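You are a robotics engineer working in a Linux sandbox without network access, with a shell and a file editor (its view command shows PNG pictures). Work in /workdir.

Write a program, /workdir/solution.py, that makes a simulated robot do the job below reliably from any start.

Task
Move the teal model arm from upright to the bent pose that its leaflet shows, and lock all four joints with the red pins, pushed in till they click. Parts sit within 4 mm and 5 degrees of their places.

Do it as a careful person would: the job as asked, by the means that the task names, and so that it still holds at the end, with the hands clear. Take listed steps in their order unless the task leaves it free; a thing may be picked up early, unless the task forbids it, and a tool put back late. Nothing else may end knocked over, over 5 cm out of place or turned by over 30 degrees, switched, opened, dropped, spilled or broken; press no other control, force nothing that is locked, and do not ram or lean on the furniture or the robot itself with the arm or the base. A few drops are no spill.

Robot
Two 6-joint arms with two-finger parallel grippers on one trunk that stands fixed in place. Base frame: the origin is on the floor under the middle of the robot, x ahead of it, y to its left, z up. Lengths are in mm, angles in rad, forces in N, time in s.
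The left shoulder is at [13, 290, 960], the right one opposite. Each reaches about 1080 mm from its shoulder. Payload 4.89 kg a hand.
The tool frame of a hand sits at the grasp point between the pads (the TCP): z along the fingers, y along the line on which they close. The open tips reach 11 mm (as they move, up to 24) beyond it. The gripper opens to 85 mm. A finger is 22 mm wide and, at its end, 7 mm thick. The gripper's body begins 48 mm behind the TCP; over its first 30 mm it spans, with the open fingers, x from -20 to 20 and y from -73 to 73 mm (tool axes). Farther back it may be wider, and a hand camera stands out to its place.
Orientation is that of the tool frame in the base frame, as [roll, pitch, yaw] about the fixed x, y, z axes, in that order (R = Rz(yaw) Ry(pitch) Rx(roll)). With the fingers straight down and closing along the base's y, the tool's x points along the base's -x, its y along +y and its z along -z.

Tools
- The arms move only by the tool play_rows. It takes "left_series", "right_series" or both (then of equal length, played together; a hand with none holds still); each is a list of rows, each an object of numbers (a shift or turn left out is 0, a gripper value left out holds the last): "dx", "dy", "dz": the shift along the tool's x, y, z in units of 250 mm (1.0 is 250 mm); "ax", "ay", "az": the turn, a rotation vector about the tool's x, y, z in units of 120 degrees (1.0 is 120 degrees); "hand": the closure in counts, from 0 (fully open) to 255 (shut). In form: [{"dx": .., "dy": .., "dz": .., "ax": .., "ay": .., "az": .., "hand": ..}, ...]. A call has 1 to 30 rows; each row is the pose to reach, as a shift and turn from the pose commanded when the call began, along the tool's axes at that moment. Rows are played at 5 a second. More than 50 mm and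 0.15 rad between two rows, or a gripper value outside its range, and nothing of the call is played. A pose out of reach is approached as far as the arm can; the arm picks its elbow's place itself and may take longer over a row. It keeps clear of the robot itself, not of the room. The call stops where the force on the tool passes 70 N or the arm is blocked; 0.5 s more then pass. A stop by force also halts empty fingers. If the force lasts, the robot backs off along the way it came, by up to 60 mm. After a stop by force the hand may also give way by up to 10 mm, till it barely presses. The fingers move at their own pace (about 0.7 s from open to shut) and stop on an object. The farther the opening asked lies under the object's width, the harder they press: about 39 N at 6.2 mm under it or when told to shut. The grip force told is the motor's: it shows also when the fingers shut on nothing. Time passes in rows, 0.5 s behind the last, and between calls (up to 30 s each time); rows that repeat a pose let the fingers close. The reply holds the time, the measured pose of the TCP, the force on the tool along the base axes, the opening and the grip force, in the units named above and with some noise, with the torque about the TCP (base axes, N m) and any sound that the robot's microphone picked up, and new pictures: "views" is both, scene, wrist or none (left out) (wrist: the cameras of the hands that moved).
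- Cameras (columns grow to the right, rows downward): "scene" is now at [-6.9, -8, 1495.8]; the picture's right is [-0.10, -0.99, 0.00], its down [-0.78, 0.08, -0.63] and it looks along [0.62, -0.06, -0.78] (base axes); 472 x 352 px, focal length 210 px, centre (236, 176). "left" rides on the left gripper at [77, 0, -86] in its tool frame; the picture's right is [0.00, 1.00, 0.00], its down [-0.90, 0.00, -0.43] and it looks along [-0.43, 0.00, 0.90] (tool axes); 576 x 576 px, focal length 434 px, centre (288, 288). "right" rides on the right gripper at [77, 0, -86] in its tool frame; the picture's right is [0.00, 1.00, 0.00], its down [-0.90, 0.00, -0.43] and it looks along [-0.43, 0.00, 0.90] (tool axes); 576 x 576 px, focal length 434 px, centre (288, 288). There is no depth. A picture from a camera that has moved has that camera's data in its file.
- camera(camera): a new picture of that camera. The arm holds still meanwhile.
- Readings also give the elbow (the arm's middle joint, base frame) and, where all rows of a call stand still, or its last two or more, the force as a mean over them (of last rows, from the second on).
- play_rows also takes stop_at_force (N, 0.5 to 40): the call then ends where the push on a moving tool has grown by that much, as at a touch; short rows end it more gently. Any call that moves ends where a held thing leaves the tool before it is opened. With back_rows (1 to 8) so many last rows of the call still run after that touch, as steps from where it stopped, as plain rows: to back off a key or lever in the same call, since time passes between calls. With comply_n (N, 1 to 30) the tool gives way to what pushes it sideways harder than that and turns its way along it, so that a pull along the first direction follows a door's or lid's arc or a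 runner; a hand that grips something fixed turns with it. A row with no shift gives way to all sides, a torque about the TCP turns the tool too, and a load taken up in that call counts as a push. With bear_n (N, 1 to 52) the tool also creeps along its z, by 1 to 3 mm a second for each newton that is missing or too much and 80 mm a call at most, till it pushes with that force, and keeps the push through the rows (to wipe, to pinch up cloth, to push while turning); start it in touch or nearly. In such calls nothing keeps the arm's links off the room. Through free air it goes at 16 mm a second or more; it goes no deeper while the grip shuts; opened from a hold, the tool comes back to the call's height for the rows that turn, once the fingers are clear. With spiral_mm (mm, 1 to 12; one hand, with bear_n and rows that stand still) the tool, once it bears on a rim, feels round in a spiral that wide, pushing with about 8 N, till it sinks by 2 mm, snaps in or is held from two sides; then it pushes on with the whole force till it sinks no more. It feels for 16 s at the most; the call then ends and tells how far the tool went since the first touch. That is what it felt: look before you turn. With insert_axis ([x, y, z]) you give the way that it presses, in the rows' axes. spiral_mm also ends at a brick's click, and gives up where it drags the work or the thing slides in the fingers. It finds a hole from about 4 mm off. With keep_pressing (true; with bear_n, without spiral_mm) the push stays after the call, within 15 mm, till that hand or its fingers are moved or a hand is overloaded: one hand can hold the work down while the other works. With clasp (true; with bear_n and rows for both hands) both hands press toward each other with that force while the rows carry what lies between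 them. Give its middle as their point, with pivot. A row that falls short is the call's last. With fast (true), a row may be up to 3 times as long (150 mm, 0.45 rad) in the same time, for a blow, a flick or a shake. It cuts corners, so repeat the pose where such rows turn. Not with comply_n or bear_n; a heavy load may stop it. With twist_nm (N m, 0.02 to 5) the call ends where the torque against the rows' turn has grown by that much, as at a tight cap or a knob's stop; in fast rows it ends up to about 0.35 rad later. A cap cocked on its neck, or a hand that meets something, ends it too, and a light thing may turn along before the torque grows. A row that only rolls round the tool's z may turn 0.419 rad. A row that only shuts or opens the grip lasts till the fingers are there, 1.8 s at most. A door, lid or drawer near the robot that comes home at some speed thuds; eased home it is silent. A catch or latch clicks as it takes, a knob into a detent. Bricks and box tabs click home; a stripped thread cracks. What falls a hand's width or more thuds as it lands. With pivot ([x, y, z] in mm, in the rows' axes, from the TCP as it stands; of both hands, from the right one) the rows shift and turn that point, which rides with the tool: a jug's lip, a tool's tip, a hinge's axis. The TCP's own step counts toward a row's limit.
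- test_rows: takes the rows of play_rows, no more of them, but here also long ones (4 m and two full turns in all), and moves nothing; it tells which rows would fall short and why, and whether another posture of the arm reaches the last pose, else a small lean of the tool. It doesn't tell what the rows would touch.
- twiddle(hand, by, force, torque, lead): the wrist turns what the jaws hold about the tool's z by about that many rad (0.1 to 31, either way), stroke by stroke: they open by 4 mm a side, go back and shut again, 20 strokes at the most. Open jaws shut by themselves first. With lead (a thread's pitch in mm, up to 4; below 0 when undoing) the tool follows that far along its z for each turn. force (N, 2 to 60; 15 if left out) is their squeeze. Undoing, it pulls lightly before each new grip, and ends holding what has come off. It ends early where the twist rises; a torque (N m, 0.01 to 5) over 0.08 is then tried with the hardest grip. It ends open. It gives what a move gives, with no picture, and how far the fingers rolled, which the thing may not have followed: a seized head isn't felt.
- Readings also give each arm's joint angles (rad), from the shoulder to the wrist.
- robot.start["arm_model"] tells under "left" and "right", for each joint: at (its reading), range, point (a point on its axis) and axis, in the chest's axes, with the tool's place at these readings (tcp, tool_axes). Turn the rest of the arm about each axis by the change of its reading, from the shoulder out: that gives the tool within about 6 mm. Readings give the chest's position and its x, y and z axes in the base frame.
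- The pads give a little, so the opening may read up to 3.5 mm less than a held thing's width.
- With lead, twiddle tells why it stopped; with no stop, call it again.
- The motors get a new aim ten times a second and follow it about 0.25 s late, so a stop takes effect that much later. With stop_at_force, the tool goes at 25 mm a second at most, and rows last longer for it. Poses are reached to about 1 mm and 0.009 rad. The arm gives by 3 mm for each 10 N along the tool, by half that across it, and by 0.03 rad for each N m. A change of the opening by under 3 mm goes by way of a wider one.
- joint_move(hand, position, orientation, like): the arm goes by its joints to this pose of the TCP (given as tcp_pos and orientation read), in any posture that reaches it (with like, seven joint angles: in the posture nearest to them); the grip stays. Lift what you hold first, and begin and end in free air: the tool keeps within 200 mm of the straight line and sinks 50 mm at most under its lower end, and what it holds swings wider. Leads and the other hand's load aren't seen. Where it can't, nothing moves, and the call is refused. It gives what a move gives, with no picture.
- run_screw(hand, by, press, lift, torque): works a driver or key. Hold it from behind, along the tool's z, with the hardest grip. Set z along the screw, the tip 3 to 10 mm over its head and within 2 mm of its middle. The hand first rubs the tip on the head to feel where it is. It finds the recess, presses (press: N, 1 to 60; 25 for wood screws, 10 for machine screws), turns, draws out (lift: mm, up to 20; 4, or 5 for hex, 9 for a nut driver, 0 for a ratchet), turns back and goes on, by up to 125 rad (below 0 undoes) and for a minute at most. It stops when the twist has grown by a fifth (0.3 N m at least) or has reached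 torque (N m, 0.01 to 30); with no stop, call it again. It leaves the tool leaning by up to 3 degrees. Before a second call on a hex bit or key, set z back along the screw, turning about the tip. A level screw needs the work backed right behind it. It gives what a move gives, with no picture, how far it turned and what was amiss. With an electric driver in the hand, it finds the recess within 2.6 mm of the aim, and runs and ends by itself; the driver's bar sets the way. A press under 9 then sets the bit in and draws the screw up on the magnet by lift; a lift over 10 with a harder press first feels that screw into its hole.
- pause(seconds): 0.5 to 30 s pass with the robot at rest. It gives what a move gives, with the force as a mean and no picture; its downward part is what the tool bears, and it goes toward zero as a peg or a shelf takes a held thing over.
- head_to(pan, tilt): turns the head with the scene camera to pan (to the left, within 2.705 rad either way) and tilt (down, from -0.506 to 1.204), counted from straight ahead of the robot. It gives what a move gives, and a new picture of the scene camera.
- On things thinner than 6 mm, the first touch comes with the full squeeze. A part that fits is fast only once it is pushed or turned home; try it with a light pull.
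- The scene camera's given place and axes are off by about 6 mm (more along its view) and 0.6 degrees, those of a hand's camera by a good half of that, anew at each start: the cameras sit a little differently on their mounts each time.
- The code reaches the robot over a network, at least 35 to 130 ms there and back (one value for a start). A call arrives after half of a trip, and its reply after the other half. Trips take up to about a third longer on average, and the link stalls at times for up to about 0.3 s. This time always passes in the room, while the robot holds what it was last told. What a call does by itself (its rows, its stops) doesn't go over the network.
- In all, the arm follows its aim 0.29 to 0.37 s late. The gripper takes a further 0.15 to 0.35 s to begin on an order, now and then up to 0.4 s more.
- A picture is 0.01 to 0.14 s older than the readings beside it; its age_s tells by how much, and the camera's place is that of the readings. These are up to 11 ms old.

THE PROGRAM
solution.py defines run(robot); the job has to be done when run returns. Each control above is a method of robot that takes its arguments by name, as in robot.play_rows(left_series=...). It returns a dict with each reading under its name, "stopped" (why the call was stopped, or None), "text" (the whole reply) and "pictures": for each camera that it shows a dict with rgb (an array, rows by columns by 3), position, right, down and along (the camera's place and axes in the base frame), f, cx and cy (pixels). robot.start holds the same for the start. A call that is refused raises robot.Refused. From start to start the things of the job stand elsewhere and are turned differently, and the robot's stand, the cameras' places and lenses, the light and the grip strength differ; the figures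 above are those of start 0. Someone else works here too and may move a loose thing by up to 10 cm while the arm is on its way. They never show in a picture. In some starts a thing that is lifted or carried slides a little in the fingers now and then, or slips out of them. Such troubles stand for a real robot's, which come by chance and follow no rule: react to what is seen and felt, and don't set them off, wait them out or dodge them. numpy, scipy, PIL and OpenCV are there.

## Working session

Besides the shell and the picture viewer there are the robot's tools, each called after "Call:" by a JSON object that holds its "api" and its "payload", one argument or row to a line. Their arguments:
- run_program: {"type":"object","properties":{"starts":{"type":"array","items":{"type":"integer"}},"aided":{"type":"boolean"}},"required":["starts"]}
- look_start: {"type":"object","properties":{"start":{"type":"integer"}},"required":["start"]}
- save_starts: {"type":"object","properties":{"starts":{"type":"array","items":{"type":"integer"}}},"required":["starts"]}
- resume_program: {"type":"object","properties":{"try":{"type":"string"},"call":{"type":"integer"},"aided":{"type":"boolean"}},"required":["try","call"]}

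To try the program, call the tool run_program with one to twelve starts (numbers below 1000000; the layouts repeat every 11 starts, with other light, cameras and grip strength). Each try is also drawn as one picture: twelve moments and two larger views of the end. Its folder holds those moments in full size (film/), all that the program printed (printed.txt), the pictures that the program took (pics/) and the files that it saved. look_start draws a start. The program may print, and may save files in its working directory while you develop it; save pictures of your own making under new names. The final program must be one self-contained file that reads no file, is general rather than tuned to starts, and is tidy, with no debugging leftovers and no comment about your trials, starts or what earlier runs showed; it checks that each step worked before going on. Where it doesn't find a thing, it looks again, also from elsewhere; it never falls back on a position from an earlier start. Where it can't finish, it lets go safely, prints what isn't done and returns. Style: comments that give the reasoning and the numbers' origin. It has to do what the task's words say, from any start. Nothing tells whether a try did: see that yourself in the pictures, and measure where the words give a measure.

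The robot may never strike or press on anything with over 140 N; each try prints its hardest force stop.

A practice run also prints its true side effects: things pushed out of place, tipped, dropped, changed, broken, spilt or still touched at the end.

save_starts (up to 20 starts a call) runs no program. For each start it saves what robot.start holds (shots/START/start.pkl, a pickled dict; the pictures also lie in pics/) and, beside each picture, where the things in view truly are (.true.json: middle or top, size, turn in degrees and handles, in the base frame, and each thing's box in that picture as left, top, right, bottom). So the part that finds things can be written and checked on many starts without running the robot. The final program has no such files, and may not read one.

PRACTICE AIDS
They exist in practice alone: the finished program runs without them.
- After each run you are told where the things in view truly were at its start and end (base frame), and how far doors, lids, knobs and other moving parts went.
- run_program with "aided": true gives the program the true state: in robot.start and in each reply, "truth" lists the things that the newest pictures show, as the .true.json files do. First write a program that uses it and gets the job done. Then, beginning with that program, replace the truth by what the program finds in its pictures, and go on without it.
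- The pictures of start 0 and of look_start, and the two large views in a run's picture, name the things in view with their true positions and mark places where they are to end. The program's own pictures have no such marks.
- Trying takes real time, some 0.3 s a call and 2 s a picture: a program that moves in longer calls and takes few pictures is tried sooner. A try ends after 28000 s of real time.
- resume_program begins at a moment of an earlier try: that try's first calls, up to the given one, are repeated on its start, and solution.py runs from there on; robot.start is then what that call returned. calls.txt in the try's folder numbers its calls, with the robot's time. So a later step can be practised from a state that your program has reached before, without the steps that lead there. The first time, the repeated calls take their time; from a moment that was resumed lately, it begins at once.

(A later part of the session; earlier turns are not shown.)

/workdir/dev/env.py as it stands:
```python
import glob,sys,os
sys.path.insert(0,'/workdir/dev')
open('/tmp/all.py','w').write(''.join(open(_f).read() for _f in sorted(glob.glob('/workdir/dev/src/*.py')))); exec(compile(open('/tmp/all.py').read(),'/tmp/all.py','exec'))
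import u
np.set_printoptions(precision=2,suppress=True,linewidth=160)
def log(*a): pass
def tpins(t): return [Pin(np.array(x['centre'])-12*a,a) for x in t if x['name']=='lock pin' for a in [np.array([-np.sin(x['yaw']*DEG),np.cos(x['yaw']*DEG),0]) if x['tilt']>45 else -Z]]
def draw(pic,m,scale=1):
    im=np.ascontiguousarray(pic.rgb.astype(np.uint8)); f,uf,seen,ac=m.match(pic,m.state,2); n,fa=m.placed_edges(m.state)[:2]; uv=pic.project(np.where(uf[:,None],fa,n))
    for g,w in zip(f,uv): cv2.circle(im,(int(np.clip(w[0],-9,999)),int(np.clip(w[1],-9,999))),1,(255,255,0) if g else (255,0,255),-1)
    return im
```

```bash
cd /workdir/dev; cat src/50_room.py src/60_job.py src/62_bend.py
```

```text
# ---------------------------------------------------------------- keeping clear

CAMERA_PLACE = np.array([77.0, 0, -86])  # in the tool's frame
CAMERA_AXES = frame((-0.43, 0, 0.9), X)
LINK_RADIUS = 65  # of the wrist's and the forearm's joints


def camera_pose(eye, aim, side):
    """The tool's pose with its camera at `eye`, looking at `aim`, on that side of the hand."""
    rot = frame(aim - eye, side) @ CAMERA_AXES.T
    return eye - rot @ CAMERA_PLACE, rot


def finger_solids(opening):
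    """Each finger's thin end, shank, knuckle and outer link, in the tool's frame."""
    pad, tip, solids = opening / 2, tip_reach(opening), []
    for side in (-1, 1):
        solids += [Solid.between((-wide, side * pad, tip - back), (wide, side * (pad + thick), tip - front))
                   for wide, thick, front, back in ((11, 7, 0, 7), (11, 13.5, 7, 38), (18, 25, 38, 45), (18, 32, 45, 58))]
        knuckle, crank = np.array([(0, side * (pad + 25), tip - 51), (0, side * (55 + pad / 6), -64 - pad / 2)])
        solids.append(Solid((knuckle + crank) / 2, (18, 8, norm(crank - knuckle) / 2), frame(crank - knuckle, X)))
    return solids


# The rest of the hand: linkage, palm, motor, camera and cable box.
HAND_BODY = [Solid.between((-20, -40, -62), (20, 40, -36)), Solid.between((-20, -68, -95), (20, 68, -62)),
             Solid.rod((0, 0, -200), (0, 0, -95), 40), Solid.between((20, -16, -120), (95, 16, -84)),
             Solid.between((-56, -20, -125), (-20, 20, -80))]


@lru_cache(None)
def finger_points(opening):
    return np.concatenate([solid.skin(8) for solid in finger_solids(opening)])


@lru_cache(None)
def hand_points(opening):
    return np.concatenate([finger_points(opening)] + [solid.skin(16) for solid in HAND_BODY])


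def arm_solids(arm):
    """A hand with its wrist and forearm, for the other arm to keep clear of."""
    pose = arm.pose
    joints = [*arm.forward(arm.read("joint angles")[arm.MOVING])[2][2:], pose[0] - pose[1][:, 2] * 180]
    return ([solid.placed(*pose) for solid in finger_solids(arm.opening) + HAND_BODY]
            + [Solid.rod(a, b, LINK_RADIUS - 10) for a, b in zip(joints, joints[1:])])


class Clutter:
    """What else stands on the table, as heights on a grid around the model: every place
    that a picture shows as something else than table, and none shows as table."""

    CELL = 2

    def __init__(self, model, pictures, pins):
        self.corner = model.state[:2] - (280, 540)
        cells = np.stack(np.mgrid[:600:self.CELL, :860:self.CELL], -1) + self.corner
        cells = np.dstack([cells, np.full(cells.shape[:2], model.table)])
        bare, other = np.zeros((2, *cells.shape[:2]), bool)
        for picture in pictures:
            known = picture.cover([*model.solids(), *picture.fingers], 3)
            known |= picture.cover([s for pin in pins for s in pin.solids()], 2.5)
            pixels = picture.project(cells)
            table = picture.sample(picture.table_colour.astype(np.float32), pixels) > 0.5
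            seen = picture.inside(pixels, 2) & (picture.sample(known.astype(np.float32), pixels) < 0.5)
            bare |= seen & table
            other |= seen & ~table
        taken = ndimage.binary_opening(other & ~bare, iterations=2)
        # The table's near edge is the last row in front of the model that is a third not table;
        # what lies before it is the floor.
        width = cells[0, :, 1] < model.state[1] + 150
        rows = (taken[:, width].sum(1) > (taken | bare)[:, width].sum(1) / 3) & (cells[:, 0, 0] < model.state[0] - 120)
        taken[:np.flatnonzero(np.r_[True, rows])[-1] + 1, width] = False
        # Loose things are taken to be as high as the holder. What fills most of a 100 mm square
        # behind the model is a leaflet or a wall, and rises at 60 degrees from its foot.
        filled, seen = (ndimage.uniform_filter(mask * 1.0, 100 // self.CELL) for mask in (taken, taken | bare))
        wide = ndimage.maximum_filter(filled > 0.7 * np.maximum(seen, 0.4), 70 // self.CELL)
        tall = np.maximum.accumulate(taken & wide & (cells[..., 0] > model.state[0] + 100), axis=0)
        top = model.table + np.where(tall, np.cumsum(tall, 0) * self.CELL * np.tan(60 * DEG), HOLDER_TOP + 2)
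        taken |= tall
        taken[0, 0] = True  # a distance needs something to measure to
        gap, nearest = ndimage.distance_transform_edt(~taken, return_indices=True)
        self.gap, self.top, self.tall = (gap - 0.5) * self.CELL, top[tuple(nearest)], tall[tuple(nearest)] * 1.0

    def at(self, grid, points):
        index = ((points[..., :2] - self.corner) / self.CELL).reshape(-1, 2).T
        return ndimage.map_coordinates(grid, index, order=1, mode="nearest")

    def distance(self, points):
        gap, top, tall = (self.at(grid, points) for grid in (self.gap, self.top, self.tall))
        above = (points[..., 2] - top) * (1 - tall / 2)  # square to a slope it is half the height
        return np.where((gap < 0) & (above < 0), -1, np.hypot(np.maximum(gap, 0), np.maximum(above, 0)))

    def on_leaflet(self, point):
        """True where a red patch is only a drawing."""
        return self.at(self.gap, point) < 0 and self.at(self.tall, point) > 0.5


def clearance(points, obstacles):
    """The least distance from points to obstacles; beyond 40 mm only a lower bound."""
    middle = points.mean(0)
    extent = norm(points - middle).max()
    least = np.inf
    for obstacle in obstacles:
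        bound = obstacle.distance(middle) - extent if isinstance(obstacle, Solid) else 0
        least = min(least, bound if bound > 40 + LINK_RADIUS else obstacle.distance(points).min())
    return least


class Grip(namedtuple("Grip", "pose opening width")):
    """The tool's pose, the opening on the way in, and the width of what is gripped."""

    def resembles(self, other):
        (p, rot), (q, other_rot) = self.pose, other.pose
        return self.width == other.width and norm(p - q) < 12 and rot[:, 2] @ other_rot[:, 2] > np.cos(12 * DEG)


def side_pose(pin, outward, slant, camera, shift, depth):
    """The tool's pose for gripping across a pin from the side `outward`. The fingers lean by
    `slant` so that they point towards the tip; the camera is on the tip's side (1) or the
    other (-1). The pads' lowest corner passes the axis by `depth`, and the stretch of the
    axis that they cover has its middle `shift` from the head's."""
    outward = frame(pin.axis, outward)[:, 0]
    z = np.sin(slant) * pin.axis - np.cos(slant) * outward
    x = np.cos(slant) * pin.axis + np.sin(slant) * outward
    slope, way = np.tan(max(abs(slant), 1e-6)), np.copysign(1, slant)
    covered = (-depth * slope, min(depth / slope, 22 / np.cos(slant) - depth * slope))  # pads are 22 wide
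    corner = pin.at(shift - way * np.mean(covered)) - outward * depth
    return corner + way * 11 * x - tip_reach(18) * z, frame(z, x * camera)


def end_pose(pin, outward, camera, shift, depth):
    """The tool's pose for gripping a pin end to end, the pads `shift` off its axis."""
    outward, across, _ = frame(pin.axis, outward).T
    rot = frame(-outward, across * camera)
    return pin.at((TIP - HEAD_HALF) / 2) + across * shift + rot[:, 2] * (depth - tip_reach(TIP + HEAD_HALF)), rot


def grips(pin):
    """The ways to grip a loose pin, as (cost, grip). A deep, centred, upright grip
    across the head costs nothing. End to end the fingers need no room beside the pin, and on
    the shaft none near its head."""
    stands = abs(pin.axis[2]) > 0.7
    if stands:  # come slanting down, if possible from the robot's side
        sides = [(abs(a) / 60, turn(Z * a * DEG) @ -X) for a in range(-150, 181, 15)]
        slants = [(0, np.copysign(45 * DEG, -pin.axis[2]))]
    else:
        sides = [(abs(a) / 10, turn(pin.axis * a * DEG) @ Z) for a in (0, -7, 7, -13, 13, -25, 25, -42, 42)]
        slants = [(abs(a) / 20, a * DEG) for a in (0, -15, 15, -30, 30, -48, 48)]
    ways = []
    for choice in itertools.product(sides, ((0, 1), (0.1, -1)), ((0, 7.5), (0.8, 5), (1.6, 3.3))):
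        costs, (outward, camera, depth) = zip(*choice)
        poses = [(extra + abs(shift) / 6, side_pose(pin, outward, slant, camera, shift, depth), 2 * HEAD_RADIUS)
                 for extra, slant in slants for shift in (0, -4, 4, -8, 8, 11)]
        if not stands:
            poses += [(1 + abs(shift) / 6, end_pose(pin, outward, camera, shift, depth), TIP + HEAD_HALF)
                      for shift in (0, -3, 3, -5, 5)]
        # On the shaft, far enough out for the pads' 22 mm to miss the collar.
        poses += [(2, side_pose(pin, outward, slants[0][1], camera, 31 if stands else 29, depth), 2 * SHAFT_RADIUS)]
        ways += [(sum(costs) + cost + tight, Grip(pose, width + play, width))
                 for cost, pose, width in poses for tight, play in ((0, 12), (1, 5))]
    return ways


def slanted_grip(pin, outward=Z):
    """The grip for setting a pin. At 50 degrees the hand stays off the model for the level
    pins and the wrist off the table for the upright one, and the camera sees pin and bush."""
    return Grip(side_pose(pin, outward, 50 * DEG, 1, -1.5, 7.5), 32, 2 * HEAD_RADIUS)


def holding(load, pin, outward):
    """The tool's pose that puts its load where `pin` is, with the hand on the side `outward`."""
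    rot = frame(pin.axis, -outward) @ frame(load.axis, Z).T
    return pin.head - rot @ load.head, rot


def backed(pose, distance):
    return pose[0] - pose[1][:, 2] * distance, pose[1]


# ---------------------------------------------------------------- the job

class Job:
    def __init__(self, robot):
        self.robot = robot
        readings = dict(robot.start)
        self.left, self.right = Arm(robot, "left", readings), Arm(robot, "right", readings)
        self.model = Model()
        self.located = False
        self.clutter = []  # obstacles other than the model and the table
        self.views, self.loose = [], []  # the latest pictures of the table, and the pins in them
        self.misses = []  # where a pin was not confirmed, or could not be reached
        self.failed_grips = []

    # ------------------------------------------------------------ moving and looking

    def table(self):
        return Solid(self.model.point(-Z * 50), (2000, 2000, 50))

    def unseen(self):
        """The room far to the right of the model and behind it is never looked at: keep out."""
        return [Solid(self.model.point(middle), half, self.model.frames()[1][0])
                for middle, half in (((0, -1560, 0), (2000, 1000, 2000)), ((1300, 0, 0), (1000, 2000, 2000)))]

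    def obstacles(self, arm):
        other = arm_solids(self.left if arm is self.right else self.right)
        if not self.located:
            return other
        pins = [solid for pin in self.loose for solid in pin.solids()]
        return [*other, self.table(), *self.unseen(), *self.model.solids(), *self.clutter, *pins]

    def room(self, arm, pose, obstacles, opening=None):
        """How far hand, wrist and forearm are from the obstacles; -1 if out of reach."""
        joints = arm.inverse(*pose)
        if joints is None:
            return -1
        points = hand_points(round(arm.opening if opening is None else opening))
        if arm.load:
            points = np.concatenate([points, *(solid.corners() for solid in arm.load.solids())])
        elbow, forearm, *wrist = arm.forward(joints)[2][2:]
        links = np.r_[np.linspace(elbow, forearm, 8), wrist]
        return min(clearance(pose[0] + points @ pose[1].T, obstacles), clearance(links, obstacles) - LINK_RADIUS)

    def leeway(self, arm, pose, obstacles):
        """The room to spare on the way: beyond 15 mm beside things, and beyond 8 mm over them
        with a pin, because the lower it is carried the less far it bounces if it slips."""
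        return self.room(arm, (pose[0] + Z * (7 if arm.load else 0), pose[1]), obstacles) - 15

    def route(self, arm, goal, step):
        """Rows to a pose that keep clear of everything, or None. It tries the straight line,
        then detours upward, to the right and towards the robot."""
        start, obstacles = arm.pose, self.obstacles(arm)
        if self.room(arm, goal, obstacles) < 0:
            return None
        ends = [(pose[0], self.leeway(arm, pose, obstacles) - 1) for pose in (start, goal)]

        def clear(row):  # a tight end makes up for its lack by 1 mm in every 10
            return self.leeway(arm, row, obstacles) >= min(0, *(spare + norm(row[0] - p) / 10 for p, spare in ends))

        costs = (4, 0.5, 2) if arm.load else (1, 3, 1)  # a pin should stay low and over the table
        detours = itertools.product((0, 70, 140), (0, 60, 120), (0, 15, 30, 60, 120, 220, 350))
        for back, aside, up in sorted(detours, key=lambda detour: np.dot(detour, costs)):
            stops = [start, goal]
            if back or aside or up:
                height = max(min(start[0][2], goal[0][2]) + up, start[0][2], goal[0][2])
                stops[1:1] = [(np.array([p[0] - back, p[1] - aside, height]), rot) for p, rot in (start, goal)]
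            rows = []
            for a, b in zip(stops, stops[1:]):
                leg = arm.line(a, b, step)
                if not leg or not all(map(clear, leg)):
                    break
                rows += leg + leg[-1:]  # the repeat keeps the corner from being cut
            else:
                return rows
        return None

    def travel(self, arm, p, rot, opening=None):
        rows = self.route(arm, (p, rot), 30 if arm.load else 45)
        if rows is None:
            raise Failed(f"no clear way for the {arm.side} hand")
        arm.play(rows + rows[-1:], opening)
        if norm(arm.pose[0] - p) > 10 and not arm.lost:
            raise Failed(f"the {arm.side} arm was held up on its way ({arm.stopped})")

    def picture(self, arm):
        data = self.robot.camera(camera=arm.side)["pictures"][arm.side]
        fingers = [s.placed(*arm.pose) for s in finger_solids(arm.opening)]
        return Picture(data, self.model.state[Model.MOUNTS[arm.side]], arm.side, fingers)

    def look(self, arm, poses, margin=20, opening=None):
        """A picture from the first of these poses that is in reach and clear, or None."""
        obstacles = self.obstacles(arm)
        for pose in poses:
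            if self.room(arm, pose, obstacles, opening) > margin and self.route(arm, pose, 45):
                self.travel(arm, *pose, opening)
                return self.picture(arm)
        return None

    def look_at_model(self, eye, aim, side, part=0):
        """Eye, aim and camera's side in a part's frame; from farther off if it is too tight."""
        eye, aim, side = self.model.point(eye, part), self.model.point(aim, part), self.model.direction(side, part)
        poses = (camera_pose(aim + (eye - aim) * far, aim, turn(Z * roll) @ side)
                 for far in (1, 1.15, 1.3) for roll in (0, -0.5, 0.5))
        picture = self.look(self.right, poses, 35, 85)
        if picture is None:
            raise Failed("no place from which to see the model")
        return picture

    def park_left(self):
        """High up and to the left of its own shoulder, where the right hand never comes."""
        self.travel(self.left, np.array([470.0, 350, 1080]), frame(-Z, -X))

    # ------------------------------------------------------------ finding the model

    def sight_turntable(self):
        """The turntable's place, from where the head's and the right hand's sights cross."""
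        pan, tilt = self.robot.start["head pan, tilt"]
        for aside, down in ((0, 0), (0.5, 0), (-0.5, 0), (0, -0.35), (0, 0.25)):
            reply = self.robot.head_to(pan=pan + aside, tilt=min(tilt + down, 1.2))
            scene = Picture(reply["pictures"]["scene"], np.zeros(6))
            first = teal_spot(scene)
            if first is None:
                continue
            # A bench lies some 200 mm under the shoulders; the hand stays above them.
            aim = scene.at_height(first, self.robot.start["chest position"][2] - 200)
            near = self.look(self.right, [camera_pose(aim + (-190, -190, 290), aim, -Z)])
            second = teal_spot(near) if near else None
            if second is None:
                continue
            eyes, rays = (scene.view()[0], near.view()[0]), (scene.rays(first), near.rays(second))
            reach = np.linalg.lstsq(np.c_[rays[0], -rays[1]], eyes[1] - eyes[0], rcond=None)[0]
            ends = [eye + ray * t for eye, ray, t in zip(eyes, rays, reach)]
            if norm(ends[0] - ends[1]) < 50:
                # The links hide the disc's back, so the patch lies 20 mm short of its axis.
                return ends[1] + unit(rays[1] * (1, 1, 0)) * 20, near
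        raise Failed("the model arm was not found")

    def locate_model(self):
        """Views with the camera rolled different ways tell its mount's error from the model's place."""
        model = self.model
        place, picture = self.sight_turntable()
        model.state[:3] = place - Z * DISC_TOP
        self.located = True
        log('sighted', model.state[:3])
        pictures = [picture, self.look_at_model((-230, 0, 290), (0, 0, 110), -Z)]
        model.rough_fit(pictures)
        log('rough', model.state[:5])
        pictures.append(self.look_at_model((-170, -70, 250), (0, 0, 90), -Y))
        pictures.append(self.look_at_model((-150, 0, 260), (0, 0, 70), Z))
        model.rough_fit(pictures)
        model.update(pictures, (14, 9, 5, 3))
        # The base's own red mark gives its heading; turning it leaves the turntable as it is.
        model.scan(pictures, np.eye(20)[3] - np.eye(20)[4], np.arange(-60, 60, 0.5) * DEG, [0])
        model.covariance = Model().covariance
        found = model.update(pictures, (4, 3, 2, 2))
        log("located", model.state[:3], model.state[3:8] / DEG, model.state[8:11], model.state[11:14] / DEG, found, np.sqrt(np.diag(model.covariance))[[0, 1, 2, 8, 9, 10]])
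        if (found < (8, 60, 40, 20, 0)).any():
            raise Failed("the model arm's pose could not be measured")

    # ------------------------------------------------------------ bending a joint

    def watch(self, joint, aside=0):
        """Bring the right camera in front of a joint, clear of the left hand's work."""
        model = self.model
        aim = (model.frames()[0][joint + 1] - model.state[:3]) @ model.frames()[1][0]
        aim += [(0, 0, 85), (0, 15, 30), (0, 30, 10), (0, 10, -10)][joint]
        return self.look_at_model(aim + (-240, -60 + aside, 130 if joint == 0 else 80), aim, -Z)

    def measure(self, joint, picture):
        """Update the model from a picture; True if it shows this joint's link well."""
        model = self.model
        span = np.arange(*RANGES[joint], 0.75 * DEG) - model.angles[joint]
        model.scan([picture], np.eye(20)[4 + joint], span, range(joint + 1, 5))
        model.loosen(1.5 * DEG)
        found = model.update([picture], (9, 5, 3, 2))
        log("measure", joint, model.angles / DEG, found, model.state[:3])
        return found[joint + 1] >= 20

    def joint_error(self, joint):
        for aside in (0, 60, -70):
            if self.measure(joint, self.watch(joint, aside)):
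                return BENT[joint] - self.model.angles[joint]
        raise Failed(f"the {JOINTS[joint]}'s angle could not be seen")

    def take_hold(self, joint):
        """Pinch the model across its thickness, on a part that this joint moves and the next
        does not: a dial beside its link, or the palm. The hand leans so that it stays above
        and clear of the model all through the swing."""
        part, tips, lean, camera, thickness = ((2, (0, 30, 86), 35, Y, 8), (2, (0, 30, 86), 35, Y, 8),
                                               (3, (0, -26, 87), -80, -Y, 8), (4, (0, -16, 57), -118, -Y, 14))[joint]
        arm, opening = self.left, thickness + 18
        out, side = (self.model.direction(turn(-X * lean * DEG) @ v, part) for v in (Z, camera))
        pose = backed((self.model.point(tips, part), frame(-out, side)), tip_reach(thickness))
        self.travel(arm, *backed(pose, 70), opening)
        arm.move(*backed(pose, 25))
        arm.settle(*backed(pose, 25), within=1.5)
        if arm.move(*pose, stop_at_force=8) and arm.settle(*pose, within=1, stop_at_force=8):
            arm.grip(0)
        return thickness - 4 < arm.opening < thickness + 3

    def swing(self, joint, angle):
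        """Carry the gripped part round its joint. Friction takes under 20 N at these levers."""
        pivot = self.model.point(0 * Z, joint + 1)
        axis = self.model.direction(-X if joint else Z, joint + 1)
        p, rot = self.left.pose
        turns = [turn(axis * a) for a in np.linspace(0, angle, int(abs(angle) / 0.06) + 2)[1:]]
        rows = [(pivot + t @ (p - pivot), t @ rot) for t in turns]
        return self.left.play(rows + rows[-1:], stop_at_force=35)

    def let_go(self):
        arm = self.left
        arm.grip(min(arm.opening + 18, 32))
        arm.move(*backed(arm.pose, 70), stop_at_force=15)

    def bend(self, joint):
        """Bring a joint to its red mark. A pin finds the hole behind its bush if the joint is
        within 1.2 degrees: that is 1 mm at the turntable's bush, and half of it at the others."""
        for attempt in range(5):
            if abs(self.joint_error(joint)) < (0.8 if attempt < 2 else 1.2) * DEG:
                return self.park_left()
            if self.take_hold(joint):
                for _ in range(6):
                    error = BENT[joint] - self.model.angles[joint]
                    if abs(error) < 0.35 * DEG:
                        break
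                    # Stop short of the mark at first, to come up to it from one side.
                    step = error - np.copysign(3 * DEG, error) if abs(error) > 8 * DEG else error
                    free = self.swing(joint, step)
                    self.model.state[4 + joint] += step * free
                    if not self.measure(joint, self.picture(self.right)) or not free:
                        break
            self.let_go()
        raise Failed(f"the {JOINTS[joint]} did not come to its mark")
```

```bash
cd /workdir/dev; cat src/64_fetch.py src/66_set.py
```

```text
    # ------------------------------------------------------------ fetching a pin

    def look_down(self, spot, heights):
        """A picture from straight above a spot, the hand on whichever side has room."""
        spot = np.r_[spot[:2], self.model.table]
        poses = (camera_pose(spot + Z * height, spot, turn(Z * heading * DEG) @ X)
                 for height in heights for heading in (-35, 0, -70, 35, 70, -110))
        return self.look(self.right, poses, 25, 85)

    def note(self, picture):
        """Add a picture of the table to what is known of it; returns the pins that it shows."""
        if picture is None:
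            return []
        self.views.append(picture)
        picture.beige = self.views[0].beige  # a later view may be all leaflet
        pins = find_pins(picture, self.model)
        # An earlier pin stays on the list unless it was seen anew, or bare table in its place.
        self.loose = pins + [old for old in self.loose if all(norm((old.head - new.head)[:2]) > 14 for new in pins)
                             and picture.sample(picture.table_colour * 1.0, picture.project(old.head[None]))[0] < 0.5]
        clutter = Clutter(self.model, self.views, self.loose)
        self.clutter, self.loose = [clutter], [pin for pin in self.loose if not clutter.on_leaflet(pin.head)]
        pins = [pin for pin in pins if pin in self.loose]
        log("pins", *[(p.head.round(1).tolist(), p.axis.round(2).tolist(), round(float(p.match), 2)) for p in pins])
        return pins

    def survey(self):
        """Look over the table: beside the model first, then all round it until a pin shows.
        Once a pin has slipped, the third view, of the model's front, is never left out."""
        self.views, self.loose = [], []
        grid = sorted(itertools.product(range(-170, 161, 110), range(-450, 211, 110)), key=lambda s: np.hypot(s[0] + 60, s[1] + 120))
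        spots = [(-70, -160), (60, -190), (-130, 0), *grid[1:]]
        for count, spot in enumerate(spots):
            place = self.model.point((*spot, 0))
            if count < 3 or not any(clutter.on_leaflet(place) for clutter in self.clutter):
                self.note(self.look_down(place, (290, 350, 430)))
            if self.loose and count >= 1 + self.right.dropped:
                return
        raise Failed("no loose pin was found")

    def around(self, pin):
        """What the fingers must miss near this pin, the table aside."""
        others = [s for other in self.loose if norm(other.head - pin.head) > 8 for s in other.solids()]
        return [*self.model.solids(), *self.clutter, *self.unseen(), *others]

    def plan_grip(self, pin):
        """The best way to lift a pin and its score, which is the room left, up to 4 mm, less the
        grip's cost. The grip is None if the fingers do not fit anywhere."""
        obstacles, best, score = self.around(pin), None, -10
        near = [obstacle for obstacle in obstacles if obstacle.distance(pin.head) < 100]
        obstacles.append(self.table().placed(-3 * Z, np.eye(3)))  # the fingertips may come close to it
        ways = [(cost + 2 * sum(map(grip.resembles, self.failed_grips)), grip) for cost, grip in grips(pin)]
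        for cost, grip in sorted(ways, key=lambda way: way[0]):
            if 4 - cost <= score:
                break
            needed = max(1.3, score + cost + 0.1)  # the arm is good to about 1 mm
            shut, opened = (grip.pose[0] + finger_points(w) @ grip.pose[1].T for w in (grip.width, grip.opening))
            if shut[:, 2].min() < self.model.table + 1.2 or any(o.distance(opened).min() < needed for o in near):
                continue
            if any(o.distance(shut).min() < 1 for o in near):  # they would catch a neighbour too
                continue
            gap = 4
            for back, spare in ((0, 0), (10, 0), (25, 0), (50, 6)):
                if gap >= needed:
                    gap = min(gap, self.room(self.right, backed(grip.pose, back), obstacles, grip.opening) - spare)
            if gap >= needed:
                best, score = grip, gap - cost
        return best, score

    def choose_pin(self):
        """The pin that is easiest to lift, measured from close above; None if it has gone.
        One that fell on the turntable comes first, before a set pin can bar the way to it."""
        def ease(pin):
            urgent = support(self.model, pin.head) > self.model.table + PLATE_TOP
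            return self.plan_grip(pin)[1] + 15 * urgent - 3 * sum(norm(pin.head - miss) < 12 for miss in self.misses)

        self.survey()
        return self.look_closer(max(self.loose, key=ease) if len(self.loose) > 1 else self.loose[0])

    def look_closer(self, pin):
        picture = self.look_down(pin.head, (170, 210, 260, 330))
        if picture is None:  # the model is in the way: the last look before the grip has to do
            return pin
        nearest = min(self.note(picture), key=lambda p: norm(p.head - pin.head), default=None)
        if nearest is None or norm((nearest.head - pin.head)[:2]) > 40:
            self.misses.append(pin.head)
            return None
        return nearest

    def roll_clear(self, pin):
        """No grip has room: set the shut fingertips on the pin's head and roll it towards the
        side with more room. It goes half as far as they do. False if that has no room either."""
        if abs(pin.axis[2]) > 0.7:
            return False
        arm, near = self.right, self.around(pin)
        across = unit(np.cross(Z, pin.axis))

        def width(way):
            steps = np.arange(10, 60, 2)
            free = [clearance(np.array([pin.at(s) + way * step - Z * 3 for s in (-10, 0, 10)]), near) > 1 for step in steps]
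            return np.argmin(free + [False])

        way = max((across, -across), key=width)
        for lead, slant, camera in itertools.product((5, 2, -1, -4, -6), (0, 20, -20), (1, -1)):
            rot = frame(turn(across * slant * DEG) @ -Z, way * camera)
            start = backed((pin.head + Z * (HEAD_RADIUS + 7 * abs(np.sin(slant * DEG))) - way * lead, rot), tip_reach(0))
            stroke = way * 2 * (lead + 9)  # until the pin is 2 mm from the tips' trailing edge
            if all(self.room(arm, (start[0] + shift, rot), near, 0) > least
                   for shift, least in ((0, 1.3), (stroke, 1.3), (-rot[:, 2] * 20, 1.3), (-rot[:, 2] * 50, 7))):
                break
        else:
            return False
        log("roll", way, lead, slant)
        self.travel(arm, *backed(start, 50), 0)
        if arm.move(*backed(start, 3), stop_at_force=5) and arm.settle(*backed(start, 3), stop_at_force=5):
            arm.play([arm.pose] * 6, bear_n=4)
            if arm.pose[0][2] > start[0][2] - 3:  # it rests on the head, not beside it
                arm.move(arm.pose[0] + stroke, step=2, bear_n=4)
        arm.move(*backed(arm.pose, 50))
        return True

    def lifted(self, pose):
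        """The pose raised just enough to carry a pin away from it, or to it."""
        obstacles = self.obstacles(self.right)
        poses = [(pose[0] + Z * up, pose[1]) for up in (12, 20, 30, 40, 50)]
        return next((pose for pose in poses if self.leeway(self.right, pose, obstacles) > 2), poses[-1])

    def pick(self, pin, grip, allowed):
        """Grip a pin after a last look from 50 mm off, at which it may have moved by `allowed`
        mm, and lift it. True if it is in the fingers."""
        arm = self.right
        if not self.route(arm, backed(grip.pose, 50), 45):
            return False
        self.travel(arm, *backed(grip.pose, 50), grip.opening)
        picture = self.picture(arm)
        seen = fit_resting([picture], pin, self.model)
        if seen.match < 0.5:
            seen = max([seen] + [p for p in find_pins(picture, self.model) if norm(p.head - pin.head) < allowed],
                       key=lambda p: p.match)
        log("pick", pin.head, seen.head, seen.axis, seen.match, "open", grip.opening, "tool z", grip.pose[1][:, 2])
        # The fingers hide much of a pin, so a poor match still shows that it is there.
        if seen.match < 0.25 or norm(seen.head - pin.head) > allowed or seen.axis @ pin.axis < 0.9:
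            return False
        pose = grip.pose
        if seen.match > 0.5:
            swivel = turn(Z * np.cross(pin.axis, seen.axis)[2])
            pose, pin = (seen.head + swivel @ (pose[0] - pin.head), swivel @ pose[1]), seen
        arm.move(*backed(pose, 40))
        # Aim sideways while the tips are still above the head, then sink, ready to stop.
        if (arm.move(*backed(pose, 20), stop_at_force=6) and arm.settle(*backed(pose, 20), stop_at_force=6)
                and arm.move(*backed(pose, 1), step=4, stop_at_force=6)):
            arm.settle(*pose, stop_at_force=6)
        if norm(arm.pose[0] - pose[0]) < 3.5:
            arm.grip(0)
            arm.load, arm.load_width = pin.seen_from(*arm.pose), grip.width
        if arm.holds():
            self.loose = [other for other in self.loose if norm(other.head - pin.head) > 12]
            # Straight up if there is room; from under the model, back the way the hand came.
            p, rot = arm.pose
            free = all(self.room(arm, (p + Z * up, rot), self.model.solids()) > 1 for up in (15, 30, 50))
            if free or arm.move(p + Z * 3, stop_at_force=15):
                arm.move(*(self.lifted(arm.pose) if free else backed((p, rot), 50)), step=12, stop_at_force=15)
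            return arm.holds()
        arm.grip(grip.opening)
        arm.move(*backed(arm.pose, 50))
        return False

    def lay_out(self):
        """Lay the held pin on the free table beside or before the model, as far from the table's
        edge as there is room, and pointing away from the robot if the grip allows. Returns where
        it lies, or None if it was lost on the way."""
        arm, model, opening = self.right, self.model, self.right.load_width + 14
        things = [*self.clutter, *(s for pin in self.loose for s in pin.solids())]
        spots = [(-85, -90), *itertools.product((-120, -145), (-90, -50, -10, 30, 70))]
        for way, spot in itertools.product((X, -Y, Y), spots):
            pin = Pin(model.point((*spot, HEAD_RADIUS)), model.direction(way))
            pose = holding(arm.load, pin, Z)
            next_grip = slanted_grip(Pin(pin.head, model.direction(X)))
            if (clearance(np.array([pin.at(-HEAD_HALF), pin.at(TIP)]) + Z * 5, things) > 22
                    and all(self.room(arm, place, model.solids() + things, width) > 4
                            for place, width in ((pose, opening), (backed(pose, 30), opening), (next_grip.pose, 32)))):
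                break
        else:
            raise Failed("no free place to lay a pin")
        self.travel(arm, *self.lifted(pose))
        if arm.holds() and arm.move(pose[0] + Z * 8, pose[1], stop_at_force=4) and arm.holds():
            arm.move(pose[0] - Z * 3, pose[1], step=1.5, stop_at_force=3)
        if not arm.holds():
            return None
        arm.load = None
        arm.grip(opening)
        arm.move(arm.pose[0] + Z * 50)
        return pin

    def fetch_pin(self):
        """End with a pin in the slanted grip. Loose pins point any way, so each is first lifted
        from above and laid out where that grip has room."""
        arm = self.right
        for _ in range(10):
            pin = self.choose_pin()
            grip = pin and self.plan_grip(pin)[0]
            if not grip:
                if pin and not self.roll_clear(pin):
                    self.misses.append(pin.head)
                continue
            if not self.pick(pin, grip, 4):
                self.failed_grips.append(grip)
                continue
            laid = self.lay_out()
            if laid and laid.axis @ self.model.direction(X) > 0.9 and self.pick(laid, slanted_grip(laid), 30):
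                # The pads centre the head and set it square to their line of closing.
                arm.load = Pin(arm.load.head * (1, 0, 1), arm.load.axis * (1, 0, 1))
                return
        raise Failed("no pin could be picked up")

    # ------------------------------------------------------------ setting a pin

    def outward(self, joint):
        """The side of a pin on which the hand stands: in front of the upright one, else above."""
        return Z if joint else self.model.direction(-X)

    def aimed(self, joint, short):
        """The tool's pose with the held pin in line with its bush, `short` mm from home."""
        seat = self.model.seat(joint)
        return holding(self.right.load, Pin(seat.at(-short), seat.axis), self.outward(joint))

    def short_of_home(self, joint, pin):
        seat = self.model.seat(joint)
        return (seat.head - pin.head) @ seat.axis

    def check_load(self):
        """Measure bush and pin in one picture, as the pin may have slid between the pads. Seen
        side on, only a slide along the pin shows well; the rest is left to touch."""
        arm = self.right
        picture = self.picture(arm)
        self.model.loosen(0.3 * DEG)
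        found = self.model.update([picture], (4, 2, 2))
        pin = arm.load.placed(*arm.pose)
        axes = frame(pin.axis, arm.pose[1][:, 1])
        fits = [fit_pin([picture], Pin(pin.at(slide), pin.axis), (0.3, 0.5, 3), (0.01, 0.01, 0.01), axes)
                for slide in (0, -4, 4, -8, 8)]
        best = max(fits, key=lambda fit: fit.match - 0.005 * norm(fit.head - pin.head))
        slide = (best.head - pin.head) @ pin.axis
        log("load", arm.load.head, arm.load.axis, "slide", slide, best.match, found, self.model.angles / DEG)
        if best.match > 0.15 and abs(slide) > 1.5:
            arm.load = Pin(arm.load.at(slide), arm.load.axis)

    def insert(self, joint):
        """Push the held pin into its bush. True if it is in far enough to stay there: the bush
        holds it from 8 mm deep. Otherwise the hand draws back, with the pin if it still has it."""
        arm, shaft, inward = self.right, TIP - COLLAR_END, self.model.seat(joint).axis
        arm.snapped = False
        self.travel(arm, *self.aimed(joint, shaft + 35))
        if arm.holds():
            arm.move(*self.aimed(joint, shaft + 10), stop_at_force=6)
        if arm.holds():
            self.check_load()
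            arm.settle(*self.aimed(joint, shaft + 3), within=0.7, stop_at_force=6)
        # Enter gently, as a tip that is pushed hard on the rim levers the pin out of the fingers.
        if arm.holds() and not arm.move(*self.aimed(joint, shaft - 7), step=1.5, stop_at_force=5) and arm.holds():
            arm.play([arm.pose] * 3, bear_n=12, spiral_mm=5, insert_axis=(inward @ arm.pose[1]).tolist())
        if arm.holds() and not arm.snapped:
            short = self.short_of_home(joint, arm.load.placed(*arm.pose))
            if short < shaft - 4.5:
                # The catch takes about 9 N, and the arm gives 2.5 mm for each 10 N.
                arm.move(arm.pose[0] + inward * (short + 6), step=2, stop_at_force=18)
        if arm.holds() and not arm.snapped:
            self.check_load()
            pin = arm.load.placed(*arm.pose)
            aside = norm(np.cross(pin.at(TIP) - self.model.seat(joint).head, inward))
            log("pushed", self.short_of_home(joint, pin), aside)
            if self.short_of_home(joint, pin) < shaft - 10 and aside < BUSH_RADIUS - SHAFT_RADIUS:
                return True
        if not arm.snapped:
            arm.move(arm.pose[0] - inward * 35, step=5)
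        return arm.snapped

    def seen_in_bush(self, joint, picture):
        """How far the pin in this bush is from home; None if the picture shows none."""
        seat = self.model.seat(joint)
        axes = frame(seat.axis, self.outward(joint))
        fits = [fit_pin([picture], Pin(seat.at(-short), seat.axis), (0.7, 0.7, 4), (0.04, 0.04, 0.01), axes)
                for short in (0, 6, 12, 18)]
        best = max(fits, key=lambda fit: fit.match)
        log("bush", joint, (best.head - seat.head) @ axes, best.match)
        return self.short_of_home(joint, best) if best.match > 0.35 else None

    def press_home(self, joint, short):
        """Push on the head's end with the leading edge of the shut fingertips."""
        arm, seat = self.right, self.model.seat(joint)
        rot = slanted_grip(seat, self.outward(joint)).pose[1]
        home = seat.at(-HEAD_HALF) - rot @ (11, 0, tip_reach(0))
        before = home - seat.axis * (short + 10)
        arm.move(before - seat.axis * 20, rot, opening=0)
        arm.move(before, rot)
        arm.settle(before, rot, within=1)
        arm.move(home + seat.axis * 8, rot, step=2, stop_at_force=22)
        arm.move(before - seat.axis * 5, rot)
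        arm.move(*backed(arm.pose, 30), opening=34)

    def confirm(self, joint):
        """True once the pin is seen to be home, having clicked or been pressed; False if the
        bush is empty."""
        arm = self.right
        for pressed in range(4):
            short = self.seen_in_bush(joint, self.picture(arm))
            if short is None:
                return arm.snapped
            if short < 2.2 and (arm.snapped or pressed):  # the picture is good to 1.5 mm
                return True
            self.press_home(joint, max(short, 0))
        raise Failed(f"the {JOINTS[joint]}'s pin is in its bush but will not go home")

    def lock(self, joint):
        """Fetch a pin and set it in this joint. One that misses is laid down and gripped anew.
        One that slips may have dropped into the bush, so that is looked at all the same."""
        arm = self.right
        for _ in range(6):
            self.fetch_pin()
            if self.insert(joint):
                arm.load = None
                arm.grip(30)
                arm.move(*backed(arm.pose, 45))
            elif not arm.holds():
                self.travel(arm, *backed(slanted_grip(self.model.seat(joint), self.outward(joint)).pose, 45), 30)
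            if arm.load:
                self.lay_out()
            elif self.confirm(joint):
                self.model.pinned.append(joint)
                return
            else:
                arm.dropped = True
            self.bend(joint)
        raise Failed(f"the {JOINTS[joint]}'s pin did not go home")

    # ------------------------------------------------------------ the whole job

    def inspect(self):
        """A last look from well back, which also takes the hand clear. The task allows 4 mm
        and 5 degrees."""
        doubtful = range(4)
        for eye in ((-230, 40, 290), (-170, -60, 250), (-170, 130, 260)):
            picture = self.look_at_model(eye, (0, 50, 100), -Z)
            self.model.loosen(1 * DEG)
            self.model.update([picture])
            log("end", self.model.angles / DEG)
            shorts = {joint: self.seen_in_bush(joint, picture) for joint in doubtful}
            doubtful = [joint for joint, short in shorts.items()
                        if short is None or short > 4 or abs(self.model.angles[joint] - BENT[joint]) > 5 * DEG]
            if not doubtful:
                return
        raise Failed(f"the last pictures do not show the {JOINTS[doubtful[0]]} locked at its mark")

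    def work(self):
        # Away from the middle first: the left hand starts between the head and the model.
        self.left.move(self.left.pose[0] + (-30, 60, 10))
        self.park_left()
        self.locate_model()
        for joint in range(4):
            self.bend(joint)
            self.lock(joint)
        self.inspect()

    def give_up(self):
        """Lay down what is held, open both hands and draw them back."""
        def withdraw(arm):
            if arm.load:  # there was no free place for it: lower it where it is
                arm.move(np.r_[arm.pose[0][:2], self.model.table], step=5, stop_at_force=4)
            arm.grip(max(arm.opening, 32))
            arm.move(*backed(arm.pose, 70), stop_at_force=15)

        for step in (lambda: self.right.load and self.lay_out(), lambda: withdraw(self.right), lambda: withdraw(self.left)):
            try:
                step()
            except (Failed, self.robot.Refused) as reason:
                print("While letting go:", reason)


def run(robot):
    job = Job(robot)
    try:
        job.work()
        print("Done: the model arm is bent and its four pins are home.")
    except (Failed, robot.Refused) as reason:
        print(f"Stopped: {reason}. Joints still to lock: {', '.join(JOINTS[len(job.model.pinned):]) or 'none'}.")
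        job.give_up()
```

```bash
cd /workdir/dev; cat mock.py; cat t9.py; cat exp4.py; cat rep.py; ls ../runs | tail -30
```

```text
"""kinematic stand-in for the robot with a flat-colour renderer"""
from env import *
import env,time,copy
def cast(s,eye,rays):
    o=(eye-s.middle)@s.axes; d=rays@s.axes; d=np.where(abs(d)<1e-9,1e-9,d)
    a,b=(-s.half-o)/d,(s.half-o)/d; lo,hi=np.minimum(a,b),np.maximum(a,b)
    if s.cylinder:
        A=(d[:,:2]**2).sum(1);B=d[:,:2]@o[:2];D=B*B-A*(o[:2]@o[:2]-s.half[0]**2); r=np.sqrt(np.maximum(D,0))
        t0=np.maximum((-B-r)/A,lo[:,2]); t1=np.where(D>0,np.minimum((-B+r)/A,hi[:,2]),-1)
    else: t0,t1=lo.max(1),hi.min(1)
    return np.where((t0<t1)&(t0>0),t0,np.inf)
T_,G_,R_,D_,S_=(30,95,100),(130,126,118),(165,35,30),(35,33,33),(150,145,148)
class Mock:
    class Refused(Exception): pass
    def __init__(s,i,seed=0):
        s.rng=np.random.default_rng(seed+i); st=u.start(i); s.start=st; s.S={k:v for k,v in st.items() if k not in('pictures','arm_model')}
        s.arms={h:Arm(None,h,dict(st)) for h in('left','right')}
        for a in s.arms.values(): a.readings=s.S
        s.m=Model(); s.m.state[:5]=655,-5,720,0,45*DEG
        T={(t['name'],tuple(t['centre'])):t for c in('scene','right','left') for t in u.truth(i,c)}.values()
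        s.pins=tpins(T)+([Pin(np.array([690,-105,729.]),X)] if i==3 else []); h=[t for t in T if t['name']=='pin holder'][0]
        s.holder=Solid(h['centre'],np.array(h['size'])/2,turn(Z*h['yaw']*DEG)); s.leaf=Solid((871,-293,853),(1,210,153),turn(Y*30*DEG))
        s.tab=Solid.between((455,-587,690),(995,208,720)); s.wall=[Solid.between((0,-650,0),(1000,-600,2000)),Solid.between((1000,-650,0),(1050,900,2000)),Solid.between((350,215,700),(990,900,762))]
        s.mount={h:s.rng.normal(size=6)*([2]*3+[.004]*3) for h in('left','right','scene')}; s.held=None; s.part=None; s.home=[]; s.worst={}; s.t=0
    def shapes(s,c):
        L=[(s.tab,(160,143,118)),(s.holder,(95,93,95)),(s.leaf,(160,153,142))]; O,A=s.m.frames(); B=Solid.between; rod=Solid.rod
        def add(k,sol,c): L.append((sol.placed(O[k],A[k]),c))
        add(0,B((-70,-70,0),(70,70,8)),S_); add(0,rod(Z*8,Z*38.6,54.6),D_); add(0,B((-55.7,-1.9,28),(-50,1.9,38)),R_)
        add(1,rod(Z*38.6,Z*47,54.7),T_); add(1,B((26,-30,47),(33,30,80)),T_); add(1,B((-54,-1.9,46),(-42,1.9,47.1)),R_); add(1,rod(DISC_BUSH-Z*4,DISC_BUSH,7.45),S_)
        for k,p in enumerate(PIVOTS):
            add(k+1,rod(p+X*6,p+X*14,36),G_); add(k+1,B((5.9,-1.9,-35.4),(7,1.9,-27)).placed(p,turn(-X*BENT[k+1])),R_)
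            add(k+2,B((-4,-15.8,0),(4,15.8,43 if k==2 else 50)),T_); add(k+2,rod(-X*4,X*4,15.8),T_); add(k+2,rod(-X*6.2,X*0,10.45),D_); add(k+2,rod(LINK_BUSH,Z*24,7.45),S_)
        add(4,B((-7,-27,43),(7,27,58)),D_)
        for p in s.pins: L+=[(rod(p.at(-11),p.at(10),9),R_),(rod(p.at(-12),p.at(11),8),R_),(p.solids()[1],R_),(p.solids()[2],S_)]
        for a in s.arms.values(): L+=[(x.placed(*a.pose),D_) for x in finger_solids(a.opening)+(HAND_BODY[:3] if a.side!=c else [])]
        return L
    def shot(s,c):
        if c=='scene': return s.start['pictures']['scene']
        p,R=s.arms[c].pose; A=R@frame(CAMERA_AXES[:,2],Y); d=dict(position=p+R@CAMERA_PLACE,right=A[:,0],down=A[:,1],along=A[:,2],f=434,cx=288,cy=288,rgb=np.zeros((576,576,3),np.uint8))
        pic=Picture(d,s.mount[c]); rays=pic.rays(np.stack(np.meshgrid(np.arange(576),np.arange(576)),-1)+.5); eye,ax=pic.view(); z=np.full((576,576),np.inf); im=np.full((576,576,3),(160,150,155),np.float32)
        for sol,col in s.shapes(c):
            C=sol.corners(.5); dep=(C-eye)@ax[:,2]
            if dep.max()<1: continue
            uv=pic.project(C); lo,hi=(np.clip(uv.min(0)-2,0,576).astype(int),np.clip(uv.max(0)+2,0,576).astype(int)) if dep.min()>1 else ((0,0),(576,576))
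            w=np.s_[lo[1]:hi[1],lo[0]:hi[0]]; r=rays[w]
            if r.size: t=cast(sol,eye,r.reshape(-1,3)).reshape(r.shape[:2]); k=t<z[w]; z[w][k]=t[k]; im[w][k]=col
        d['rgb']=np.clip(cv2.GaussianBlur(im,(0,0),.7)+s.rng.normal(size=im.shape),0,255).astype(np.uint8); return d
    def camera(s,camera): return dict(pictures={camera:s.shot(camera)},stopped=None,text='')
    def head_to(s,pan,tilt): return s.camera('scene')
    def pause(s,seconds): return dict(s.S,text='',stopped=None)
    def setp(s,h,p,R):
        q=s.arms[h].inverse(p,R)
        if q is None: s.worst['unreachable '+h]=(p.round(),R[:,2].round(2),R[:,0].round(2))
        else:
            if abs(q[5]-s.S[h+'_joint angles'][6])>1: s.worst['roll jump']=p
            s.S[h+'_joint angles']=np.insert(q,2,0).tolist()
        s.S[h+'_tcp_pos']=p.round(2).tolist(); s.S[h+'_orientation']=Rotation.from_matrix(R).as_euler('xyz').tolist()
        if h=='right' and s.held: n=s.held[1].placed(p,R); s.held[0].head,s.held[0].axis=n.head,n.axis
    def play_rows(s,left_series=None,right_series=None,stop_at_force=None,bear_n=None,**k):
        h='left' if left_series else 'right'; a=s.arms[h]; rows=left_series or right_series; p0,R0=a.pose; text='';stop=None; err=s.rng.normal(size=3)*.4*(abs(rows[-1]['dx'])+abs(rows[-1]['dy'])+abs(rows[-1]['dz'])>1e-6); prev=p0,R0
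        assert len(rows)<=30
        import traceback; who='<'.join([f.name for f in traceback.extract_stack()[::-1] if f.name not in('play_rows','call','play','move','settle','travel','look')][:2])+str(len(s.home))
        for r in rows:
            p=p0+R0@[r['dx'],r['dy'],r['dz']]*250; R=R0@turn(np.array([r['ax'],r['ay'],r['az']])*120*DEG)
            if norm(p-prev[0])>50 or norm(rotvec(R@prev[1].T))>.15: raise s.Refused('step')
            step=p-prev[0]; prev=p,R; p=p+err; s.t+=.2
            if h=='right' and s.held and stop_at_force:
                n=s.held[1].placed(p,R)
                if n.head[2]<728.9 and step[2]<0: p=p+Z*(729-n.head[2]); stop='force changed'
                for j in range(4):
                    t=s.m.seat(j); sh=(t.head-n.head)@t.axis; off=norm(np.cross(n.at(TIP)-t.head,t.axis))
                    if off<8 and abs(sh)<20 and step@t.axis>0:
                        if off>2: p=p-t.axis*(20-sh); stop='force changed'; s.worst['missed']=off
                        elif sh<=0: p=p+t.axis*sh; stop='force changed'; text='heard: snap'; s.home.append(j); s.worst[f'off{j}']=round(float(off),1)
            if bear_n and h=='right' and a.opening<5:
                pin=min(s.pins,key=lambda q:norm(q.head-p)); pin.head=pin.head+step*(.5,.5,0); pin.head[2]=support(s.m,pin.head)+9
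            old=a.pose; s.setp(h,p,R)
            if h=='left' and s.part:
                j=1 if s.part==2 and 0 in s.home else 0 if s.part==2 else s.part-1
                s.m.state[4+j]+=rotvec(R@old[1].T)@s.m.direction(-X if j else Z,j+1)*.97
            if 'hand' in r and (r is rows[-1] or len(rows)>4): s.hand(h,85.3*(1-r['hand']/255))
            pts=p+hand_points(round(a.opening))@R.T; links=a.forward(a.read('joint angles')[a.MOVING])[2][2:]
            pinned=[x for q in s.pins if not(s.held and q is s.held[0]) and not (h=='right' and norm(q.head-p)<45) for x in q.solids()]
            sol=s.m.solids()
            if h=='left' and s.part: sol=[x for x in sol if x.distance(p+R[:,2]*20)>3]
            for name,ob in (('model',sol),('holder',[s.holder]),('leaf',[s.leaf]),('table',[s.tab]),('room',s.wall),('pins',pinned),('arm',arm_solids(s.arms['left' if h=='right' else 'right']))):
                if ob: c=min(clearance(pts,ob),clearance(links,ob)-65); key=h[0]+' '+name; s.worst[key]=min(s.worst.get(key,(999,)),(round(float(c),1),who))
            if stop: break
        s.S['t']=s.t=s.t+.6; return dict(s.S,text=text,stopped=stop)
    def hand(s,h,w):
        a=s.arms[h]; p,R=a.pose
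        if w<10 and a.opening>w+5:
            if h=='right' and not s.held:
                for pin in s.pins:
                    l=pin.seen_from(p,R)
                    if abs(l.head[0])<22 and abs(l.head[1])<a.opening/2-8 and 5<l.head[2]<30 and a.opening>18: s.held=pin,Pin(l.head*(1,0,1),l.axis*(1,0,1))
            if h=='left':
                for k in (2,3,4):
                    if s.m.parts[k][2].placed(*[v[k] for v in s.m.frames()]).distance(p+R[:,2]*21)<1: s.part=k
        if h=='right' and s.held:
            if w<18: w=17.7
            else:
                pin=s.held[0]; s.held=None
                if pin.head[2]<745: pin.head[2]=729; pin.axis=unit(pin.axis*(1,1,0))
        if h=='left' and s.part:
            if w<15: w=14 if s.part==4 else 8
            else: s.part=None
        s.S[h+'_grip_width']=w
if __name__=='__main__':
    for i in map(int,sys.argv[1:]):
        os.makedirs(f'/workdir/runs/mock{i}_',exist_ok=True); os.chdir(f'/workdir/runs/mock{i}_'); G={}
        exec(compile(open('/workdir/solution.py').read(),'solution.py','exec'),G); M=Mock(i); t=time.time(); G['run'](M)
        print(i,'home',M.home,'q',M.m.angles/DEG,'t',int(M.t),'real',int(time.time()-t),{k:v for k,v in M.worst.items() if not isinstance(v,tuple) or len(v)>2 or v[0]<25},flush=True)
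from env import *
def replay(run,idx,mount=None):
    import re
    P=u.run(run); st=u.start(0)
    class R: start=st
    J=Job(R); m=J.model; L=open(glob.glob(f'/workdir/runs/{run}*')[0]+'/log.txt').read(); v=[eval(x) for x in re.findall(r'\[.*?\]',re.search('located.*',L)[0])]
    m.state[:3]=v[0]; m.state[3]=v[1][0]*DEG; m.state[8:11]=v[2]; m.state[11:14]=np.array(v[3])*DEG; J.located=True
    st['left_tcp_pos']=[470,350,1080]; J.left.readings['left_tcp_pos']=[470,350,1080]; J.left.readings['left_joint angles']=np.insert(J.left.inverse(np.array([470.,350,1080]),frame(-Z,-X)),2,0)
    pics=[]
    for i in idx:
        p=P[i]; tr={x['name'][10]:x.get('now') for x in p['truth'] or [] if 'model arm' in x['name']}
        pics.append(Picture(p,m.state[8:14],'right',[s.placed(*p['tcp']) for s in finger_solids(p['width'])]))
    return J,pics
def cmap(J):
    c=J.clutter[0]; im=np.where(c.gap<0,np.clip((c.top-J.model.table)*2+60,0,255),0).astype(np.uint8); im=np.dstack([im]*3)
    for p in J.loose:
        a,b=[((q[:2]-c.corner)/c.CELL)[::-1].round().astype(int) for q in (p.at(-12),p.at(36))]; cv2.line(im,tuple(map(int,a)),tuple(map(int,b)),(255,0,0),1); cv2.circle(im,tuple(map(int,((p.head[:2]-c.corner)/c.CELL)[::-1])),4,(255,0,0),1)
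    return cv2.resize(np.ascontiguousarray(im[::-1,::-1][:,100:400]),None,fx=1.92,fy=1.92,interpolation=cv2.INTER_NEAREST)
if __name__=='__main__':
    J,pics=replay(sys.argv[1],list(map(int,sys.argv[3:]))); J.model.state[4:8]=BENT; J.model.pinned=list(range(int(sys.argv[2])))
    for p in pics: print([(q.head.round(),q.axis.round(2),round(q.match,2)) for q in J.note(p)])
    for p in J.loose: print(p.head,(J.plan_grip(p)))
    u.sheet([pics[-1].rgb.astype(np.uint8),cmap(J)],'/workdir/pics/a.png',2)


# ---- practice only: drop the last pin again and again to exercise recovery
_lock = Job.lock
def _lk(self, joint):
    arm = self.right
    if joint == 3:
        rng = np.random.default_rng(int(abs(arm.pose[0]).sum() * 1000))
        for n in range(10):
            self.fetch_pin()
            for _ in range(200):
                head = np.array([rng.uniform(570, 770), rng.uniform(-280, 30), 720 + rng.uniform(55, 85)])
                a, t = rng.uniform(-1.5, 1.5), rng.uniform(-0.2, 0.9)
                pose = holding(arm.load, Pin(head, (np.cos(a) * np.cos(t), np.sin(a) * np.cos(t), -np.sin(t))), Z)
                if self.room(arm, pose, self.obstacles(arm)) > 12 and self.route(arm, pose, 30): break
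            self.travel(arm, *pose)
            log('DROP', n, head); arm.load = None; arm.dropped = True; arm.grip(36)
    return _lock(self, joint)
Job.lock = _lk
import sys,glob,re
for d in sorted(glob.glob('/workdir/runs/'+sys.argv[1]+'*')):
    print('==',d[14:],open(d+'/printed.txt').read().strip()[-300:])
    for l in open(d+'/log.txt'):
        l=l.rstrip()
        if l.startswith('#'):
            if ' pic ' in l: continue
            if re.search('heard|stopped',l) and not('lay_out' in l and 'force on the tool' in l) and not ('insert' in l and 'snap' in l) and not ('swing' in l and 'stopped' not in l):
                m=re.match(r'(#\d+) t=\d+ (\w) (\w+)\S* \d+ (\[.*?\]) F \[.*?\] w (\S+) (.*)',l); 
                print(' ',m[1],m[2],m[3],m[5],re.sub(r'stopped in row \d+ \(\w+ hand\): ','',m[6])[:130].replace('the force on the tool changed','force'))
        elif l.startswith(('roll','DROP','PARTIAL','pushed','Trace','  File','cpu')) or 'Error' in l: print(' ',l[:130])
        elif l.startswith('load') and abs(float(re.search(r'slide (\S+)',l)[1]))>1.2: print(' ',l[:90])
015_start9
016_start11
016_start12
016_start13
017_start14
017_start15
017_start16
017_start17
018_start18
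018_start19
018_start20
018_start21
018_start22
018_start23
018_start24
018_start25
018_start26
018_start27
019_start28
019_start29
019_start30
019_start31
019_start32
019_start33
mock0_
mock1_
mock5_
mock6_
mock7_
mock8_
```

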